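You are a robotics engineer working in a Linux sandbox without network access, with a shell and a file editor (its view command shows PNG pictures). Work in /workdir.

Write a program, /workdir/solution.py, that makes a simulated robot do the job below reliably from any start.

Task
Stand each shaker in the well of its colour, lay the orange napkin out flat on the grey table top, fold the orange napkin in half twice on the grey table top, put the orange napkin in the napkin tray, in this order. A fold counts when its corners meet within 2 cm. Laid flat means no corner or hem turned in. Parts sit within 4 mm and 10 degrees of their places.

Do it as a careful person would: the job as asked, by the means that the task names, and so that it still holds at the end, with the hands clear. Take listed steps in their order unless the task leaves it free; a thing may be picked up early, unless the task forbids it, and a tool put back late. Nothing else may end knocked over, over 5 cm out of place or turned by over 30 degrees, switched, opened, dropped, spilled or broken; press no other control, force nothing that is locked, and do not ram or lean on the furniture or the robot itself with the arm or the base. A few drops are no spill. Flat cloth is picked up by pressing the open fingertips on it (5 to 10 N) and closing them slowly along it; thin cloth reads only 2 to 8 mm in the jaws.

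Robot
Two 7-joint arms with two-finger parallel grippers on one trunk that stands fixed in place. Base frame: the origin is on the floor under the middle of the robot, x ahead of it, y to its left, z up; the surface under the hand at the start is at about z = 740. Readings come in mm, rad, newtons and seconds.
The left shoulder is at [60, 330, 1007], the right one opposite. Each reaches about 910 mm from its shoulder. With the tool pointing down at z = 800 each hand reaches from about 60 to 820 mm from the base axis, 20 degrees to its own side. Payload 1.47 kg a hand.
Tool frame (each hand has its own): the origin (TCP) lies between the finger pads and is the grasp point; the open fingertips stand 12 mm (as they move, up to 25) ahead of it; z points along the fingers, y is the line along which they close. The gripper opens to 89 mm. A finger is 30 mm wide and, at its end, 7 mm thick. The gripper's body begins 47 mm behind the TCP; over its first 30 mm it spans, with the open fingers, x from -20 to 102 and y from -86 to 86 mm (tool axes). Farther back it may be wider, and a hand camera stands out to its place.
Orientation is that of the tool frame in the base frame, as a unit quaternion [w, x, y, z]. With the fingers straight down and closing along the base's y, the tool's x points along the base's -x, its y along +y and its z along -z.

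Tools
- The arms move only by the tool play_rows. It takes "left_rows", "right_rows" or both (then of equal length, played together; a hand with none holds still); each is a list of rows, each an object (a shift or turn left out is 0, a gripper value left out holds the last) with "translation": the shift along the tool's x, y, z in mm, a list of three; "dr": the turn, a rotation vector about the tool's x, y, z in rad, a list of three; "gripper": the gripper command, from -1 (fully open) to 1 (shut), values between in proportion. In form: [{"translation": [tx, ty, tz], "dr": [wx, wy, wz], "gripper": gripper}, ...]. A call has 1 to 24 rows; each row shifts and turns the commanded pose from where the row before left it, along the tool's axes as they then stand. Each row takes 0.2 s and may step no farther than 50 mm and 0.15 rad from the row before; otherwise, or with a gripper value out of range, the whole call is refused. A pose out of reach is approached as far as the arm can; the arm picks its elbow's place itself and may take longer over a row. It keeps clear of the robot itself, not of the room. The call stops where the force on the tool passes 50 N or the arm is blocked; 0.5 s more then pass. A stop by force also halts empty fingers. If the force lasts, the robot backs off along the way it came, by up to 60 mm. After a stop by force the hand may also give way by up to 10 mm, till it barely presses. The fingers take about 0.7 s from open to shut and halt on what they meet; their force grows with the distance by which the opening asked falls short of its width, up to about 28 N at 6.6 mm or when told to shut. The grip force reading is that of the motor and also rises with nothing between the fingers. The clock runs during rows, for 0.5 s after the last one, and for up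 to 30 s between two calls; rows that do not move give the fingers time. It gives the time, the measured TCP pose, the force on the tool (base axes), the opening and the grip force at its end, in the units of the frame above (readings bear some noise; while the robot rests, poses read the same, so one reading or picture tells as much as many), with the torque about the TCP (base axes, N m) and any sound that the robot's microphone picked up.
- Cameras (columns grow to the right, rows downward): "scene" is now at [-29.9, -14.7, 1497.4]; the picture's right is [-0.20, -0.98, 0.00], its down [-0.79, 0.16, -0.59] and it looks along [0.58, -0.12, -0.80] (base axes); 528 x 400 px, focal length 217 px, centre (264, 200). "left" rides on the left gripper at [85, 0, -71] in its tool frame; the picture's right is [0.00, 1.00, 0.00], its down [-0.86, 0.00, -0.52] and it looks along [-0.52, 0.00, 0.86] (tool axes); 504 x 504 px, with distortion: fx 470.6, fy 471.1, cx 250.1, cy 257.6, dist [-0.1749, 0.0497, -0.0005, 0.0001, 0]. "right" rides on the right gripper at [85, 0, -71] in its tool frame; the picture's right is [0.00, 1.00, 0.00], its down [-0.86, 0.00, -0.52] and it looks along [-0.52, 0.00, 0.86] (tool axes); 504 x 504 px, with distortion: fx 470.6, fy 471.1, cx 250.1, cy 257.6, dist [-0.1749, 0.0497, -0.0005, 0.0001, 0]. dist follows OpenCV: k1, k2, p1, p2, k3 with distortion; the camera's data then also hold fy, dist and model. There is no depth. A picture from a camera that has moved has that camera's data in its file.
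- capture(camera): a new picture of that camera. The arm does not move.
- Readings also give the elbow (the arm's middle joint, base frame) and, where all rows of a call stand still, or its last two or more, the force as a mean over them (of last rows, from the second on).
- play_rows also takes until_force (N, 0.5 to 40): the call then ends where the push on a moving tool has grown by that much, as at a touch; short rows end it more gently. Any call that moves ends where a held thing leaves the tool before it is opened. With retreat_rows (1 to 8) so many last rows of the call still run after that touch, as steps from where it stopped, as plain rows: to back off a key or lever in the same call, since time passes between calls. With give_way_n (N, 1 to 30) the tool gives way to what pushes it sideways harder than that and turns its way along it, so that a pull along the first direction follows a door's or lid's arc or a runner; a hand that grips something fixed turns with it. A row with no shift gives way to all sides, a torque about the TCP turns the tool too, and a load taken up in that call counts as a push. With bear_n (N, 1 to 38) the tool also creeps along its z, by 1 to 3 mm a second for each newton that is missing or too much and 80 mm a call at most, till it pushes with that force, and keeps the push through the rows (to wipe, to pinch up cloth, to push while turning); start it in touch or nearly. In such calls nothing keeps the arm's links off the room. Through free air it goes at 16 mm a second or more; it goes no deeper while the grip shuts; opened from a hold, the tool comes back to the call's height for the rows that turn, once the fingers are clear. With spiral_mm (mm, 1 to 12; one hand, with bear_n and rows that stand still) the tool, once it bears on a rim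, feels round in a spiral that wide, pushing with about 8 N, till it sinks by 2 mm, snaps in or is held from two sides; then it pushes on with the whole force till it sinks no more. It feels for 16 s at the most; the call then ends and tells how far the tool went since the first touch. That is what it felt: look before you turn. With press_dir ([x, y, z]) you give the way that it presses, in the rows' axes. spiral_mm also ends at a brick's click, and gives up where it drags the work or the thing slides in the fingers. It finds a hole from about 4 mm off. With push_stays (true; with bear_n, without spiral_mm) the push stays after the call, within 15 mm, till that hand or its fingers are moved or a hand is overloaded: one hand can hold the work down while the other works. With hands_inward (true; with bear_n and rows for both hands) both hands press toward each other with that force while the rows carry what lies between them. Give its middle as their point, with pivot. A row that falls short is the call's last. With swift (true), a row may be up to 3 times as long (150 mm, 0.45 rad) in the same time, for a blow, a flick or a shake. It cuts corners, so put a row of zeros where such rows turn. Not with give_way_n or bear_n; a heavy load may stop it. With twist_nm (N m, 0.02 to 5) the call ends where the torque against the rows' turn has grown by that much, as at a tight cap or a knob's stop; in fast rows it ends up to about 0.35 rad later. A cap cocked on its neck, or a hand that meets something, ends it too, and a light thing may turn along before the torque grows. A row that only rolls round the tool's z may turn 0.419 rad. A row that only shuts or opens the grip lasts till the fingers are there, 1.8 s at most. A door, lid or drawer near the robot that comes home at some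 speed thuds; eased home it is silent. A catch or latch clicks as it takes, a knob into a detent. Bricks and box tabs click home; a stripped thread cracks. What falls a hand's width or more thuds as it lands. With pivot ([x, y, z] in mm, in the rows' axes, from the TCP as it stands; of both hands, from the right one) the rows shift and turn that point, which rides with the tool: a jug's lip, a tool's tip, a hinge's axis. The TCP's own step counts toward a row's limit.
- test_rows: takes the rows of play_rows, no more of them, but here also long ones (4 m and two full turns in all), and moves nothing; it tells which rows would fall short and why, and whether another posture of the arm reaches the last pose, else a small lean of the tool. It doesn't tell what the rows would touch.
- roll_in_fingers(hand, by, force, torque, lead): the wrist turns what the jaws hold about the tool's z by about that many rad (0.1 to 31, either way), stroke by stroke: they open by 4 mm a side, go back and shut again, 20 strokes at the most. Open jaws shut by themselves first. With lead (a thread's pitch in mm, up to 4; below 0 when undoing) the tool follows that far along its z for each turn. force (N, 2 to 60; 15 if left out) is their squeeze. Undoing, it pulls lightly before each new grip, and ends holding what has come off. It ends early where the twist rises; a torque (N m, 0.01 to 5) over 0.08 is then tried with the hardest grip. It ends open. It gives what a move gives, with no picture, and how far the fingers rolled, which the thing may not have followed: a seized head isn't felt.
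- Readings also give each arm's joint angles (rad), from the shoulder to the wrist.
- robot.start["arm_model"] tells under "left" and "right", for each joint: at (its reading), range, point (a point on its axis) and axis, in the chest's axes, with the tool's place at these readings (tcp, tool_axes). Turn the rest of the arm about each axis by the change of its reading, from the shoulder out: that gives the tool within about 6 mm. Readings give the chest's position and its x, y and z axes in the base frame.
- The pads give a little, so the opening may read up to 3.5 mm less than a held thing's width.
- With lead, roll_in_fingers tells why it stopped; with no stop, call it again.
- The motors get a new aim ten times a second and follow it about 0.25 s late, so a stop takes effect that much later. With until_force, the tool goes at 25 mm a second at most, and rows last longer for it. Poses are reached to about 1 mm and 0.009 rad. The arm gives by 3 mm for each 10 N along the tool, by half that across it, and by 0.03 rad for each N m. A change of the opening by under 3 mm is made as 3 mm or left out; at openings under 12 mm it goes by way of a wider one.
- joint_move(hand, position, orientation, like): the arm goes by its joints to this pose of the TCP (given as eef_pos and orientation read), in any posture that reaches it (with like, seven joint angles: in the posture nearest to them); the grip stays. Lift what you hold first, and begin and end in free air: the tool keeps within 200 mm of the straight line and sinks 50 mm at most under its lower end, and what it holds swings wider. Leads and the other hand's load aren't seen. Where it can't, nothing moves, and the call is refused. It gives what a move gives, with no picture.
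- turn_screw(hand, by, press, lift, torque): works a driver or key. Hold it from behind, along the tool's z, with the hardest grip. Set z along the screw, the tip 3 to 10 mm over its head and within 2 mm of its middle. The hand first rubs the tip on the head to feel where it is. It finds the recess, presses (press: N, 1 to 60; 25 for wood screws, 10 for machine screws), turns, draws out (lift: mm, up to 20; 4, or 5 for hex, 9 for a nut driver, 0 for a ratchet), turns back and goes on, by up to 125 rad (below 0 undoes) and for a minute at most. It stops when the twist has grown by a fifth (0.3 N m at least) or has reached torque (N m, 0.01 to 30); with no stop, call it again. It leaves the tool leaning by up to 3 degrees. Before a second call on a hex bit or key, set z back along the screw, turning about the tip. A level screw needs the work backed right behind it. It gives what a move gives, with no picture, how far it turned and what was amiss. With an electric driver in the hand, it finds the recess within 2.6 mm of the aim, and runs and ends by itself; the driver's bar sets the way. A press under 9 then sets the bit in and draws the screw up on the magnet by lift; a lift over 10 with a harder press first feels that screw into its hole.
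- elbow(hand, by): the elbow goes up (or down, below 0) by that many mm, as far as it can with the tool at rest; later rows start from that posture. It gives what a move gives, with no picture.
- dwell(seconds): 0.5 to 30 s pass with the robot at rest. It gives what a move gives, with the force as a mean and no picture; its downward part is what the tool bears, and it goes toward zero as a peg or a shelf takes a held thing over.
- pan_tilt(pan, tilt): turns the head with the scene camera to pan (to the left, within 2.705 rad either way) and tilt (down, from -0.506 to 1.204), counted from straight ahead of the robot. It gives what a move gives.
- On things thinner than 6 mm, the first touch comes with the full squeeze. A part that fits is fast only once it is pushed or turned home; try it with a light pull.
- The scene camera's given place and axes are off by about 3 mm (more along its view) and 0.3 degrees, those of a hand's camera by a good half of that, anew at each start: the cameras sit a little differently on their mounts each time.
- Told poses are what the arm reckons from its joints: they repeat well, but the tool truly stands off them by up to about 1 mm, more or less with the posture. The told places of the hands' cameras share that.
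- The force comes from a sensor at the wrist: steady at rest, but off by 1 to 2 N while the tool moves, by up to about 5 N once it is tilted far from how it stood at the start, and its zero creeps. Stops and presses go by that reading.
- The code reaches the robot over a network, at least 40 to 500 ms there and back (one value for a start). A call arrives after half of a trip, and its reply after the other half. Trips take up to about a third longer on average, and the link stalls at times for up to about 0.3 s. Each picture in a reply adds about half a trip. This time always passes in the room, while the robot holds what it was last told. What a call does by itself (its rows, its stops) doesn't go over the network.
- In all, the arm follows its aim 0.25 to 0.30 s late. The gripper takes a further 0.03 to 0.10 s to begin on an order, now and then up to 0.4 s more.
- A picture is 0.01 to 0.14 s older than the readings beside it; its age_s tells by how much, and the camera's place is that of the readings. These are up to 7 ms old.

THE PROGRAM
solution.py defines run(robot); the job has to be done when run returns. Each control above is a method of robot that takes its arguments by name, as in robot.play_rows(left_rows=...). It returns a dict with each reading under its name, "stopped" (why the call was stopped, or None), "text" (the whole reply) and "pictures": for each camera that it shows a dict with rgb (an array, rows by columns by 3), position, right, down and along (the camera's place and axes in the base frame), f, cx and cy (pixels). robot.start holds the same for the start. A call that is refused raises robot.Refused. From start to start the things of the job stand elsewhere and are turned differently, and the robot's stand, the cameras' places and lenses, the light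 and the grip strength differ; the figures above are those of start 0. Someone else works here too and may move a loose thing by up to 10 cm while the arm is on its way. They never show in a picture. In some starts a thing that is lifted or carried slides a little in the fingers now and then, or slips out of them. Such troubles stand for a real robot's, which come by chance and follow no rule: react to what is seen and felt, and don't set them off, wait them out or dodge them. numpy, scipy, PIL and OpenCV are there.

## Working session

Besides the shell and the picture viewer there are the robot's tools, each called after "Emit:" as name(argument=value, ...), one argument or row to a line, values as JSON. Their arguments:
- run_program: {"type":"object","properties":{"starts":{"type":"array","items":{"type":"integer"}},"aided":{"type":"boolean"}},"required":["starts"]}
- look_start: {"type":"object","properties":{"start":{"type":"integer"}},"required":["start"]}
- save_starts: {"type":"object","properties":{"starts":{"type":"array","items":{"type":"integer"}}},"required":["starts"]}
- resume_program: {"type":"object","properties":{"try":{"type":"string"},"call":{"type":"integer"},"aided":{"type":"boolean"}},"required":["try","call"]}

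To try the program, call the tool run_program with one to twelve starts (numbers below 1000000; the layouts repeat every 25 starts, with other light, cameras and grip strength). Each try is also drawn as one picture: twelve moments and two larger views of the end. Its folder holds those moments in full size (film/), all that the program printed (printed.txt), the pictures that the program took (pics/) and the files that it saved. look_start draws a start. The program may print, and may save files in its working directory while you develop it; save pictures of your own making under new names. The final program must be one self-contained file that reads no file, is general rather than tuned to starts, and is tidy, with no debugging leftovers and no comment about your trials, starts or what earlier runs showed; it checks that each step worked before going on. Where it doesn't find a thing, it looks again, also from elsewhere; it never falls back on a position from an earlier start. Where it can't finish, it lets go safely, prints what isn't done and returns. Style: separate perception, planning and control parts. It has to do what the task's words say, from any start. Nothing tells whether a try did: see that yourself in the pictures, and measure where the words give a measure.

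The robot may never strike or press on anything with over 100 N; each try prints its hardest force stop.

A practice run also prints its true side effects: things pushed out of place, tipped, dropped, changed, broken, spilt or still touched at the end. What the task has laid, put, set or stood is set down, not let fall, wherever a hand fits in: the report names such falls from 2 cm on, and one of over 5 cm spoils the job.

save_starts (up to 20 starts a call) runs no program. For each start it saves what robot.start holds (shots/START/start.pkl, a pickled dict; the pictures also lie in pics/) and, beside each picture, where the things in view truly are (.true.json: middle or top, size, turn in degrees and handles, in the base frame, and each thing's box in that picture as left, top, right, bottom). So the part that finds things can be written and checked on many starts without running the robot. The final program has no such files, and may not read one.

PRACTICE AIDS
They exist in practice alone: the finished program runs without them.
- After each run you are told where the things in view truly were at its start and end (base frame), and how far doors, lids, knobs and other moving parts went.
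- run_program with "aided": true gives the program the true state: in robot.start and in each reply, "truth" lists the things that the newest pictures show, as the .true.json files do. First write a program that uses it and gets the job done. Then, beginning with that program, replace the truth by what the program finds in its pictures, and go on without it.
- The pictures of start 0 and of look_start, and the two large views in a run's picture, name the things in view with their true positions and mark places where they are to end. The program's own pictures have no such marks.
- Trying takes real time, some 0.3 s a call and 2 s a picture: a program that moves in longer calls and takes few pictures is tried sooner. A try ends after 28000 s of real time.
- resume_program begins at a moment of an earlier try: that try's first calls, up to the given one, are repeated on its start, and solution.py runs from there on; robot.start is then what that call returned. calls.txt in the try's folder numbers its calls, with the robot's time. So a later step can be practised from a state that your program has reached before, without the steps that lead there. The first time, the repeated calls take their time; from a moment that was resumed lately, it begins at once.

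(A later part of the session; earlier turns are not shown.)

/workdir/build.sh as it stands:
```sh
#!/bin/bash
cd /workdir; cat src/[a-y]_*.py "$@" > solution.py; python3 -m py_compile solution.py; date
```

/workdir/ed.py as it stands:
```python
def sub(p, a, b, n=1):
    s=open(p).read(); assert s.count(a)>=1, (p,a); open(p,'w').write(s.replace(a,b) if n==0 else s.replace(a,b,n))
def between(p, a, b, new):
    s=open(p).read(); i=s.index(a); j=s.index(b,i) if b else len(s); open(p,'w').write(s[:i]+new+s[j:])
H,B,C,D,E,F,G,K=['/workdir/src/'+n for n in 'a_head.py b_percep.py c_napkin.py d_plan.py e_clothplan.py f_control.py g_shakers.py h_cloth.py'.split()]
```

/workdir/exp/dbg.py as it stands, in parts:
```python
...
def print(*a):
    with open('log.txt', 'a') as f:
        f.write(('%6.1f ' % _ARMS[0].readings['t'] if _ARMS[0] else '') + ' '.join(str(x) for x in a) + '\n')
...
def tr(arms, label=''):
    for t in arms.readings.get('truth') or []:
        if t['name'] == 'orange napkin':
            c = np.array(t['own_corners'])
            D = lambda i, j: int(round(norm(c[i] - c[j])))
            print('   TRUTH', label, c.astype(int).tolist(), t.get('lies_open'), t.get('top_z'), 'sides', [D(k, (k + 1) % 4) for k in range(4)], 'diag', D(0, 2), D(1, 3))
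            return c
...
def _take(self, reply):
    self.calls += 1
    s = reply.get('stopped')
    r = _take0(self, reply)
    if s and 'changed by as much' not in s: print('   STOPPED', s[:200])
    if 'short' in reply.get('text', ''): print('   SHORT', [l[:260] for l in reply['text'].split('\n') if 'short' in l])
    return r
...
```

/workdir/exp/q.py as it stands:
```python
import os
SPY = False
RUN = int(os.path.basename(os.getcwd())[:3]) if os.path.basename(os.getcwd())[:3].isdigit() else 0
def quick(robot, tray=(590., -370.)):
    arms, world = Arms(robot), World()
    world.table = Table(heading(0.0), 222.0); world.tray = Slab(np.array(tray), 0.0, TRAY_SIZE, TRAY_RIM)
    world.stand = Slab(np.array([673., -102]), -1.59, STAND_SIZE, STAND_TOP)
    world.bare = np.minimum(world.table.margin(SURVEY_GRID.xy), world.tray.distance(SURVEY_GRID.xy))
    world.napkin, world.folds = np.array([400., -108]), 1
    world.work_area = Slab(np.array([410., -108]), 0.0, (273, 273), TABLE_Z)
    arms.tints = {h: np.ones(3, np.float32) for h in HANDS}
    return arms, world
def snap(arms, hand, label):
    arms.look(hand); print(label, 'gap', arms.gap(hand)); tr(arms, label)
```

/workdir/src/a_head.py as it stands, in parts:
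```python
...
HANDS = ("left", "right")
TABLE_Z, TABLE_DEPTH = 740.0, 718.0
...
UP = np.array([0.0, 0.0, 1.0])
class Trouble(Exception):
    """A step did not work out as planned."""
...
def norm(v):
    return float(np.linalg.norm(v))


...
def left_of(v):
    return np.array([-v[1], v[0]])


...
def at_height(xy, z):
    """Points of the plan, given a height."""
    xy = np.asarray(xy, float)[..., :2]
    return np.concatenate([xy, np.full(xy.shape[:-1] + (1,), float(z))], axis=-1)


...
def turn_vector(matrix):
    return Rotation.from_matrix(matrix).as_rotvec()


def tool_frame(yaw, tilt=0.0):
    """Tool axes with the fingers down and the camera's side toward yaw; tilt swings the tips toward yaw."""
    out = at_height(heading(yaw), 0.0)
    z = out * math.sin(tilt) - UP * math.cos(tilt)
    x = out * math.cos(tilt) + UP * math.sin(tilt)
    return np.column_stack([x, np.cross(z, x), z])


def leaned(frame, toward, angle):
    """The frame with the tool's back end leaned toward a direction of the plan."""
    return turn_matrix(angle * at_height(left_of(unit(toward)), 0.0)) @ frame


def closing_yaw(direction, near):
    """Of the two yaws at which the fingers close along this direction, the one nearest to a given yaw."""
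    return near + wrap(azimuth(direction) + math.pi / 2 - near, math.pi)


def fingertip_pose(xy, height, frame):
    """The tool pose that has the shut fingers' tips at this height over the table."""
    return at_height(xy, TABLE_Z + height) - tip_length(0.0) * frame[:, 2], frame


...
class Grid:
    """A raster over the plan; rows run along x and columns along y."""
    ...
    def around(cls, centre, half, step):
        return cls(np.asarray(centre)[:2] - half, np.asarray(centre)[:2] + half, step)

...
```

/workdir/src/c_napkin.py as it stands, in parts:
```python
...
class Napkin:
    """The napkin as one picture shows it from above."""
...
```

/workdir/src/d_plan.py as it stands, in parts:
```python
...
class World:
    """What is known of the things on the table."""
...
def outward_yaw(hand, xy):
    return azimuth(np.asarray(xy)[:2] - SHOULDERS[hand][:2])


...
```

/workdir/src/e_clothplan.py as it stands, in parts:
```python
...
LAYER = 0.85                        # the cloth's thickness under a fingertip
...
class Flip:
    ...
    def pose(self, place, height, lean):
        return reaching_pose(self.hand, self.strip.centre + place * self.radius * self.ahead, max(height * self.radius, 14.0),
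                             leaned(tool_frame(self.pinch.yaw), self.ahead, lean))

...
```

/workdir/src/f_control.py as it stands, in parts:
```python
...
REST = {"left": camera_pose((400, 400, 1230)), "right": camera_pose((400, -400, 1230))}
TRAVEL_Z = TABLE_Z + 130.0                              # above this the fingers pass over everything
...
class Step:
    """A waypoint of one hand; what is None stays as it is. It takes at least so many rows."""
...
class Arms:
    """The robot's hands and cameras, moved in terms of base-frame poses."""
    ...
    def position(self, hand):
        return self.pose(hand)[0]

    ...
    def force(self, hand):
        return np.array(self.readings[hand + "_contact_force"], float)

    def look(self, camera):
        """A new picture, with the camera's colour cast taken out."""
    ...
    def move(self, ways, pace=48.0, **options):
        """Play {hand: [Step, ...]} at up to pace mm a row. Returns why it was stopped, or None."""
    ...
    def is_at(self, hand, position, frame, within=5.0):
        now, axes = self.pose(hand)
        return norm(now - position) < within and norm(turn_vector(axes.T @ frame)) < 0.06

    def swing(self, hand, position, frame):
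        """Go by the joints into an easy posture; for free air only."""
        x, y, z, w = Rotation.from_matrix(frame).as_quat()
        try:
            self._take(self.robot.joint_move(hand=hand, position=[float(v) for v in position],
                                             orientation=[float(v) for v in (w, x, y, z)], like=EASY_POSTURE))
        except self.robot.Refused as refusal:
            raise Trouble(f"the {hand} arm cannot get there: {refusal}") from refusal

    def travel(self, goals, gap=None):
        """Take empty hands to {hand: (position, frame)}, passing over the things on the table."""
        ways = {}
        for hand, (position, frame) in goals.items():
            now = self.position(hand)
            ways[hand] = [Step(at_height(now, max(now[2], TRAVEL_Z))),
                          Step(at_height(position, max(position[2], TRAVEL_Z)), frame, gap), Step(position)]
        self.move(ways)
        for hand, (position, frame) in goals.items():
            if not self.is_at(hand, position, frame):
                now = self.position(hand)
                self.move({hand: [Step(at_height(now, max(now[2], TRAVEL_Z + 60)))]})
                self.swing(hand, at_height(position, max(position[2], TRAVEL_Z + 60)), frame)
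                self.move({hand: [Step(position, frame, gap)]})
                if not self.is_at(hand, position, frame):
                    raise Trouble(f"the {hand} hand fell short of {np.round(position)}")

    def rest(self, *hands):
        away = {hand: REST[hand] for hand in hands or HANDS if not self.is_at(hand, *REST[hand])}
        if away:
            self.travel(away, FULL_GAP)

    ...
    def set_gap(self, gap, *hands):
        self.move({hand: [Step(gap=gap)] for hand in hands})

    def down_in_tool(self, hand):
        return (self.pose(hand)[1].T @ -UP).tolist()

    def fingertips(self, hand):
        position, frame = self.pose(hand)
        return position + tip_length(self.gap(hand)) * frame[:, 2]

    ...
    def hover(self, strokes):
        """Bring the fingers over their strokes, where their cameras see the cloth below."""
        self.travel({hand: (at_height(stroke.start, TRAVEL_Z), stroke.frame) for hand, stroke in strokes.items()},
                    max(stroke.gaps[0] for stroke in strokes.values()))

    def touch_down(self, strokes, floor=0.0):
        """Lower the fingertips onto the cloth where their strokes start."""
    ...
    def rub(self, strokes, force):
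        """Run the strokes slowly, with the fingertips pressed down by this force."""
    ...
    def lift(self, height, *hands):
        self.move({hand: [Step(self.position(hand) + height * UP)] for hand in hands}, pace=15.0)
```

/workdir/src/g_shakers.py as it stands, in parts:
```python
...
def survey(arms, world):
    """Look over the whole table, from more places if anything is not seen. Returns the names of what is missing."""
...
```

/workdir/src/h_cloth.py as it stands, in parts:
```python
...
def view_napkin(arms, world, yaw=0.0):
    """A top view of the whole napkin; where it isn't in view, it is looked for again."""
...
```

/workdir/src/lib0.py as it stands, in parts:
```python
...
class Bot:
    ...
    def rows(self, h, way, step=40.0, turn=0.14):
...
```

```bash
cd /workdir && ls runs/029_start11 | head -20; sed -n '95,113p' runs/029_start11/calls.txt | cut -c1-400; sed -n '/plan_work_area/,/n0229/p' runs/029_start11/log.txt | sed 's/array//g; s/, */,/g; s/  */ /g; s/(\[ */[/g; s/\])/]/g' | cut -c1-520
```

```text
calls.txt
film
film.png
log.txt
n0148.png
n0155c.png
n0170c.png
n0184c.png
n0197.png
n0203c.png
n0216c.png
n0229.png
n0231c.png
n0264.png
n0270c.png
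n0289c.png
n0330.png
n0332.png
n0336c.png
n0354c.png
95 148.7 s capture
96 151.0 s play_rows
97 155.4 s play_rows
98 155.6 s capture
99 157.3 s play_rows
100 158.9 s play_rows
101 164.1 s play_rows
102 168.4 s play_rows
103 170.7 s play_rows
104 170.8 s capture
105 172.5 s play_rows
106 174.2 s play_rows
107 180.1 s play_rows
108 181.8 s play_rows
109 184.3 s play_rows
110 184.5 s capture
111 186.2 s play_rows
112 187.4 s play_rows
113 188.7 s play_rows
 142.0 = plan_work_area Slab(centre=[418.,-108.],yaw=0.0,size=(273.0,273.0),top=740.0)
 148.5 n0148.png area 0.368 len [207.8 168.9 214.7 94.8] gaps [11. 11.7 44. 1.9] rag 47.6 rum 6120 mid [ 363.1 -378.2] [[263,-427],0.96),[410,-486],0.98),[401,-293],1.0),[316,-280],0.94)]
 148.5 TRUTH [[316,-278,741],[263,-427,742],[409,-487,741],[401,-292,743]] 0.39 787.0 sides [158,158,195,86] diag 229 193
 148.5 = plan_spread Spread(corners={'left': Corner(tip=[316. ,-279.5],outward=[0.2,1. ],quality=0.9396343937911976,along=663,bared=50.0),'right': Corner(tip=[263.4,-426.5],outward=[-0.5,-0.9],quality=0.9555252649095295,along=43,bared=53.0)},yaws={'left': -0.21676256017788686,'right': -0.4730581120753836},laid_yaws={'left': 0.7853981633974483,'right': -0.7853981633974483},lead=-1.0)
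 148.5 > hang_and_lay call 95 []
 151.0 > take_corner call 96 ['left',-0.21676256017788686]
 155.4 n0155c.png area 0.108 cut len [151.5 43.9 97.6 100.9] gaps [15.4 1.8 3.3 1.9] rag 29.2 rum 131 mid [ 324. -335.7] [[316,-279],0.92)]
 164.1 rub ('l',(40.0,0.0),[310.5,-303. ,765.8],1.2,[-0.5,0. ,7.1])
 168.4 rub ('l',(0.0,40.0),[310.3,-301.2,765.2],39.9,[0.2,-0.7,3.5])
 170.7 n0170c.png area 0.113 cut len [127.8 51.9 110.9 92.8] gaps [ 2.2 0.8 0.5 13.6] rag 25.2 rum 426 mid [ 322.4 -334.7] [[313,-278],0.96)]
 180.1 rub ('l',(48.0,0.0),[308.8,-313.9,765.8],2.1,[-0.5,1.2,9.2])
 181.8 carry ('l',[-0. ,1.3,-3.7],2.1)
 181.8 > take_corner call 108 ['right',-0.4730581120753836]
 184.3 n0184c.png area 0.126 cut len [126.4 108.2 121.3 46.3] gaps [ 2.8 6.3 0.9 11. ] rag 24.4 rum 2404 mid [ 293.7 -375.9] [[247,-416],0.94)]
 186.2 SHORT ["right hand out of reach,approached as far as the arm can: row 2 (row 2: the arm would meet the robot's body; short by 30.0 mm and 0.017 rad)"]
 186.2 Trying again: the right hand does not get down to the cloth
 186.2 > let_go call 111 []
 197.2 n0197.png area 0.429 len [220.9 167.4 211.4 134. ] gaps [ 6.1 11.5 33.3 7.2] rag 36.4 rum 6592 mid [ 359.9 -368.8] [[246,-416],0.97),[413,-489],1.0),[413,-286],0.42),[367,-295],0.42),[314,-262],0.69)]
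 197.2 TRUTH [[313,-260,741],[245,-416,742],[413,-489,741],[415,-286,743]] 0.44 789.0 sides [170,183,203,105] diag 250 214
 197.2 = plan_spread Spread(corners={'left': Corner(tip=[314.5,-262.2],outward=[0.,1.],quality=0.6906894376747612,along=652,bared=26.0),'right': Corner(tip=[245.7,-416. ],outward=[-0.5,-0.9],quality=0.9666695654155869,along=36,bared=48.0)},yaws={'left': -0.016086171965097762,'right': -0.5281075366204608},laid_yaws={'left': 0.7853981633974483,'right': -0.7853981633974483},lead=-1.0)
 197.2 > hang_and_lay call 118 []
 199.5 > take_corner call 119 ['left',-0.016086171965097762]
 203.8 n0203c.png area 0.117 cut len [149.1 58.9 115.1 85.2] gaps [ 0.9 15.4 2.7 13.5] rag 30.8 rum 453 mid [ 326.7 -315.9] [[314,-261],0.78)]
 212.2 rub ('l',(40.0,0.0),[314.9,-286.2,765.8],2.1,[0.9,-0.1,7.9])
 213.9 carry ('l',[-0.5,1. ,-3.9],2.1)
 213.9 > take_corner call 125 ['right',-0.5281075366204608]
 216.4 n0216c.png area 0.119 cut len [152.5 123.5 112.8 16.6] gaps [ 4.4 14.5 0.5 12.3] rag 35.0 rum 2088 mid [ 279.5 -361.7] [[237,-404],0.94)]
 218.2 SHORT ["right hand out of reach,approached as far as the arm can: row 1 (row 1: the arm would meet the robot's body; short by 10.0 mm and 0.0 rad)"]
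 218.2 Trying again: the right hand does not get down to the cloth
 218.2 > let_go call 128 []
 229.0 n0229.png area 0.460 len [234.4 175.1 209.3 141.4] gaps [ 9.5 7.6 29.8 12.9] rag 36.9 rum 6191 mid [ 354. -364.5] [[236,-407],0.96),[418,-489],1.0),[371,-288],0.32),[320,-252],0.29)]
```

```bash
cd /workdir && cat > exp/e31.py <<'EOF'
def run(robot):
    arms = Arms(robot)
    hand = 'right'
    def info(label):
        print(label, [(h, arms.position(h), np.round(arms.readings[h + '_joint angles'], 2).tolist(), arms.readings[h + '_elbow']) for h in HANDS])
    def test(steps):
        pos, frame = arms.pose(hand); rows = []
        for p, f in steps:
            rows.append({'translation': (frame.T @ (p - pos)).tolist(), 'dr': turn_vector(frame.T @ f).tolist()})
            pos, frame = p, f
        return robot.test_rows(**{hand + '_rows': rows})['text']
    def tests():
        for xy in ((260, -400), (240, -400), (280, -400), (260, -330)):
            for yaw in (-0.5, 0.5):
                f = tool_frame(yaw); p, _ = fingertip_pose(np.array(xy, float), 0.0, f)
                print('  ', xy, yaw, test([(at_height(p, TRAVEL_Z), f), (p, f)]))
    info('at start'); arms.look('scene'); tests()
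    arms._take(robot.elbow(hand=hand, by=100)); info('elbow up'); tests()
    arms.swing(hand, *arms.pose(hand)); info('swung'); tests()
    arms.look('scene')
EOF
./build.sh exp/dbg.py exp/q.py exp/e31.py
```

```text
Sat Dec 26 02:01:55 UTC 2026
```

Emit:
resume_program(
  try="029_start11",
  call=110,
  aided=true,
)

```text
start 11: the program ran to its end; ended at 196 s after 28 calls; force stops 0; side effects: table napkin is still touched; picture: runs/055_start11/film.png
truly, at the start (base frame, mm): cruet stand middle [687.0, -94.0, 751.0], turned -92.0 degrees; paprika shaker middle [546.0, -92.0, 772.0], turned 19.0 degrees; garlic shaker middle [477.0, -152.0, 772.0], turned -160.0 degrees; parsley shaker middle [847.0, 10.0, 772.0], turned 87.0 degrees; pepper shaker middle [818.0, -173.0, 772.0], turned 37.0 degrees; sea salt shaker middle [598.0, 17.0, 772.0], turned -41.0 degrees; orange napkin middle [352.0, -380.0, 755.0], its own corners [[316.0, -278.0, 741.0], [263.0, -427.0, 742.0], [409.0, -487.0, 741.0], [401.0, -292.0, 743.0]], 39% lying open; grey table top top [580.0, 175.0, 740.0], turned 90.0 degrees; napkin tray top [590.0, -370.0, 745.0], turned -90.0 degrees; napkin tray middle [590.0, -370.0, 752.0], turned -90.0 degrees; teal t-shirt middle [491.0, 310.0, 742.0], its own corners (two of the hem, then the upper outer ends) [[259.0, 144.0, 742.0], [259.0, 477.0, 742.0], [606.0, 563.0, 743.0], [606.0, 58.0, 743.0]], the middle of its top edge [694.0, 310.0, 742.0], 100% lying open
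truly, at the end (base frame, mm): cruet stand middle [687.0, -94.0, 751.0], turned -92.0 degrees; paprika shaker middle [691.0, 18.0, 780.0], turned 21.0 degrees; garlic shaker middle [690.0, -37.0, 780.0], turned -128.0 degrees; parsley shaker middle [688.0, -94.0, 780.0], turned 135.0 degrees; pepper shaker middle [686.0, -150.0, 780.0], turned 91.0 degrees; sea salt shaker middle [684.0, -206.0, 780.0], turned -12.0 degrees; orange napkin middle [347.0, -368.0, 753.0], its own corners [[309.0, -282.0, 741.0], [246.0, -417.0, 742.0], [413.0, -489.0, 741.0], [413.0, -286.0, 743.0]], 43% lying open; grey table top top [580.0, 175.0, 740.0], turned 90.0 degrees; napkin tray top [590.0, -370.0, 745.0], turned -90.0 degrees; napkin tray middle [590.0, -370.0, 752.0], turned -90.0 degrees
```

```bash
cd /workdir; cut -c1-400 runs/055*/log.txt; ls runs/055*/pics | tail
```

```text
 184.5 at start [('left', array([ 320.6, -282.1,  767.7]), [-1.71, -0.8, 2.72, 1.64, 1.24, 0.7, 0.04], [115.0, 90.9, 1176.1]), ('right', array([ 273.6, -406.7,  869.9]), [-2.69, 1.09, 2.31, 2.92, -0.76, 1.25, 0.75], [-142.0, -471.0, 1174.9])]
 184.5    (260, -400) -0.5 right hand would fall short: row 2 (row 2: the arm would meet the robot's body; short by 58.0 mm and 0.0 rad; another posture of the arm reaches the last pose)
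 184.5    (260, -400) 0.5 right hand would fall short: row 2 (row 2: the arm would meet the robot's body; short by 89.0 mm and 0.0 rad; another posture of the arm reaches the last pose)
 184.5    (240, -400) -0.5 right hand would fall short: row 2 (row 2: the arm would meet the robot's body; short by 103.0 mm and 0.0 rad; another posture of the arm reaches the last pose)
 184.5    (240, -400) 0.5 right hand would fall short: row 2 (row 2: the arm would meet the robot's body; short by 105.0 mm and 0.0 rad; another posture of the arm reaches the last pose)
 184.5    (280, -400) -0.5 right hand would fall short: row 2 (row 2: the arm would meet the robot's body; short by 33.0 mm and 0.0 rad; another posture of the arm reaches the last pose)
 184.5    (280, -400) 0.5 right hand would fall short: row 2 (row 2: the arm would meet the robot's body; short by 45.0 mm and 0.0 rad; another posture of the arm reaches the last pose)
 184.5    (260, -330) -0.5 right hand would fall short: row 2 (row 2: the arm would meet the robot's body; short by 87.0 mm and 0.0 rad; another posture of the arm reaches the last pose)
 184.5    (260, -330) 0.5 right hand would fall short: row 2 (row 2: the arm would meet the robot's body; short by 98.0 mm and 0.0 rad; another posture of the arm reaches the last pose)
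 188.2 elbow up [('left', array([ 321. , -281.9,  767.6]), [-1.71, -0.8, 2.72, 1.64, 1.24, 0.7, 0.04], [115.0, 90.9, 1176.1]), ('right', array([ 273.6, -406.8,  870. ]), [-2.76, 1.03, 2.37, 2.93, -0.7, 1.2, 0.7], [-141.9, -451.0, 1188.9])]
 188.2    (260, -400) -0.5 right hand would fall short: row 2 (row 2: the arm would meet the robot's body; short by 70.0 mm and 0.0 rad; another posture of the arm reaches the last pose)
 188.2    (260, -400) 0.5 right hand would fall short: row 2 (row 2: the arm would meet the robot's body; short by 89.0 mm and 0.0 rad; another posture of the arm reaches the last pose)
 188.2    (240, -400) -0.5 right hand would fall short: row 2 (row 2: the arm would meet the robot's body; short by 102.0 mm and 0.0 rad; another posture of the arm reaches the last pose)
 188.2    (240, -400) 0.5 right hand would fall short: row 2 (row 2: the arm would meet the robot's body; short by 105.0 mm and 0.0 rad; another posture of the arm reaches the last pose)
 188.2    (280, -400) -0.5 right hand would fall short: row 2 (row 2: the arm would meet the robot's body; short by 47.0 mm and 0.0 rad; another posture of the arm reaches the last pose)
 188.2    (280, -400) 0.5 right hand would fall short: row 2 (row 2: the arm would meet the robot's body; short by 45.0 mm and 0.0 rad; another posture of the arm reaches the last pose)
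 188.2    (260, -330) -0.5 right hand would fall short: row 2 (row 2: the arm would meet the robot's body; short by 82.0 mm and 0.0 rad; another posture of the arm reaches the last pose)
 188.2    (260, -330) 0.5 right hand would fall short: row 2 (row 2: the arm would meet the robot's body; short by 98.0 mm and 0.0 rad; another posture of the arm reaches the last pose)
 194.4 swung [('left', array([ 321. , -281.9,  767.6]), [-1.71, -0.8, 2.72, 1.64, 1.24, 0.7, 0.04], [115.0, 90.9, 1176.1]), ('right', array([ 274.1, -406.7,  870.5]), [0.43, -1.06, -0.81, 2.92, -0.74, 1.23, 0.73], [-141.0, -464.1, 1182.1])]
 194.4    (260, -400) -0.5 every row is in reach
 194.4    (260, -400) 0.5 every row is in reach
 194.4    (240, -400) -0.5 every row is in reach
 194.4    (240, -400) 0.5 every row is in reach
 194.4    (280, -400) -0.5 every row is in reach
 194.4    (280, -400) 0.5 every row is in reach
 194.4    (260, -330) -0.5 every row is in reach
 194.4    (260, -330) 0.5 every row is in reach
137_right.json
137_right.png
138_scene.json
138_scene.png
166_scene.json
166_scene.png
```

```bash
cd /workdir && cat > /tmp/p1.py <<'EOF'
import sys; sys.path.insert(0,'/workdir')
from ed import *
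sub(F,'''    def swing(self, hand, position, frame):''','''    def can_reach(self, hand, position, frame):
        """Whether the arm gets there from its present posture."""
        now, axes = self.pose(hand)
        row = {"translation": (axes.T @ (position - now)).tolist(), "dr": turn_vector(axes.T @ frame).tolist()}
        return "fall short" not in self.robot.test_rows(**{hand + "_rows": [row]})["text"]

    def swing(self, hand, position, frame):''')
between(F,'    def travel(self','    def rest(self','''    def travel(self, goals, gap=None, descent=0.0):
        """Take empty hands to {hand: (position, frame)} over the things on the table, able to descend so far from there."""
        ways = {}
        for hand, (position, frame) in goals.items():
            now = self.position(hand)
            ways[hand] = [Step(at_height(now, max(now[2], TRAVEL_Z))),
                          Step(at_height(position, max(position[2], TRAVEL_Z)), frame, gap), Step(position)]
        self.move(ways)
        for hand, (position, frame) in goals.items():
            if not self.is_at(hand, position, frame) or descent and not self.can_reach(hand, position - descent * UP, frame):
                now = self.position(hand)
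                self.move({hand: [Step(at_height(now, max(now[2], TRAVEL_Z + 60)))]})
                self.swing(hand, at_height(position, max(position[2], TRAVEL_Z + 60)), frame)
                self.move({hand: [Step(position, frame, gap)]})
                if not self.is_at(hand, position, frame):
                    raise Trouble(f"the {hand} hand fell short of {np.round(position)}")

''')
sub(F,'''max(stroke.gaps[0] for stroke in strokes.values()))''','''max(stroke.gaps[0] for stroke in strokes.values()), TRAVEL_Z - TABLE_Z - 20.0)''')
EOF
python3 /tmp/p1.py && cat > exp/e32.py <<'EOF'
class S2:
    def __init__(s, start, end, frame, gaps): s.start, s.end, s.frame, s.gaps = start, end, frame, gaps
START = int(os.getcwd().split('start')[-1])
def run(robot):
    arms, world = Arms(robot), World()
    for hand in HANDS:
        arms.swing(hand, *REST[hand])
    survey(arms, world)
    napkin = view_napkin(arms, world)
    truth = tr(arms)
    variants = [(27, 1), (33, 1), (39, 1), (33, 0)]
    for k in (1, 0, 2, 3):
        cs = [c for c in napkin.corners if c.quality > 0.5 and norm(c.tip - truth[k][:2]) < 15]
        if not cs: continue
        corner = cs[0]
        depth, sym = variants[(START + k) % 4]
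        hand = 'right'
        try:
            yaw = closing_yaw(corner.outward, outward_yaw(hand, corner.tip))
            def pinch(corner):
                gap = depth + 6.0
                start = corner.tip + (6.0 - gap / 2) * corner.outward
                return S2(start, start - (1 - sym) * gap / 2 * corner.outward, leaned(tool_frame(closing_yaw(corner.outward, yaw)), corner.outward, 1.0 * LAYER / gap), (gap, 0.0))
            arms.hover({hand: pinch(corner)})
            close = Napkin(arms.look(hand), Grid.around(corner.tip, 90, 0.7), napkin.z)
            seen = [c for c in close.corners if norm(c.tip - corner.tip) < 45 and c.outward @ corner.outward > 0.6]
            if not seen:
                print('RESULT lost', k); continue
            corner = max(seen, key=lambda c: c.quality - norm(c.tip - corner.tip) / 100)
            p = pinch(corner)
            arms.touch_down({hand: p})
            arms.move({hand: [Step(rows=5)]}, bear_n=8.0, press_dir=arms.down_in_tool(hand))
            tq = np.array(arms.readings[hand + '_wrist_torque']); f = arms.force(hand)
            arm = -1000 * (tq[:2] @ left_of(corner.outward)) / max(f[2], 1)
            z0 = arms.fingertips(hand)[2]
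            arms.rub({hand: p}, 8.0)
            g1 = arms.gap(hand)
            arms.move({hand: [Step(arms.position(hand) + at_height(10 * corner.outward, 30))]}, pace=15)
            g2 = arms.gap(hand)
            arms.look(hand)
            arms.move({hand: [Step(arms.position(hand) - at_height(10 * corner.outward, 26))]}, pace=15)
            arms.set_gap(30, hand); arms.lift(30, hand)
            print('RESULT start', START, 'corner', k, 'depth', depth, 'sym', sym, 'bared %d' % corner.bared, 'lever %.0f' % arm, 'f %.1f z %.1f' % (f[2], z0), 'gaps', g1, g2)
        except Trouble as t:
            print('RESULT trouble', t); arms.lift(40, hand)
EOF
./build.sh exp/dbg.py exp/q.py exp/e32.py
```

```text
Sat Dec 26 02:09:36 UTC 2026
```

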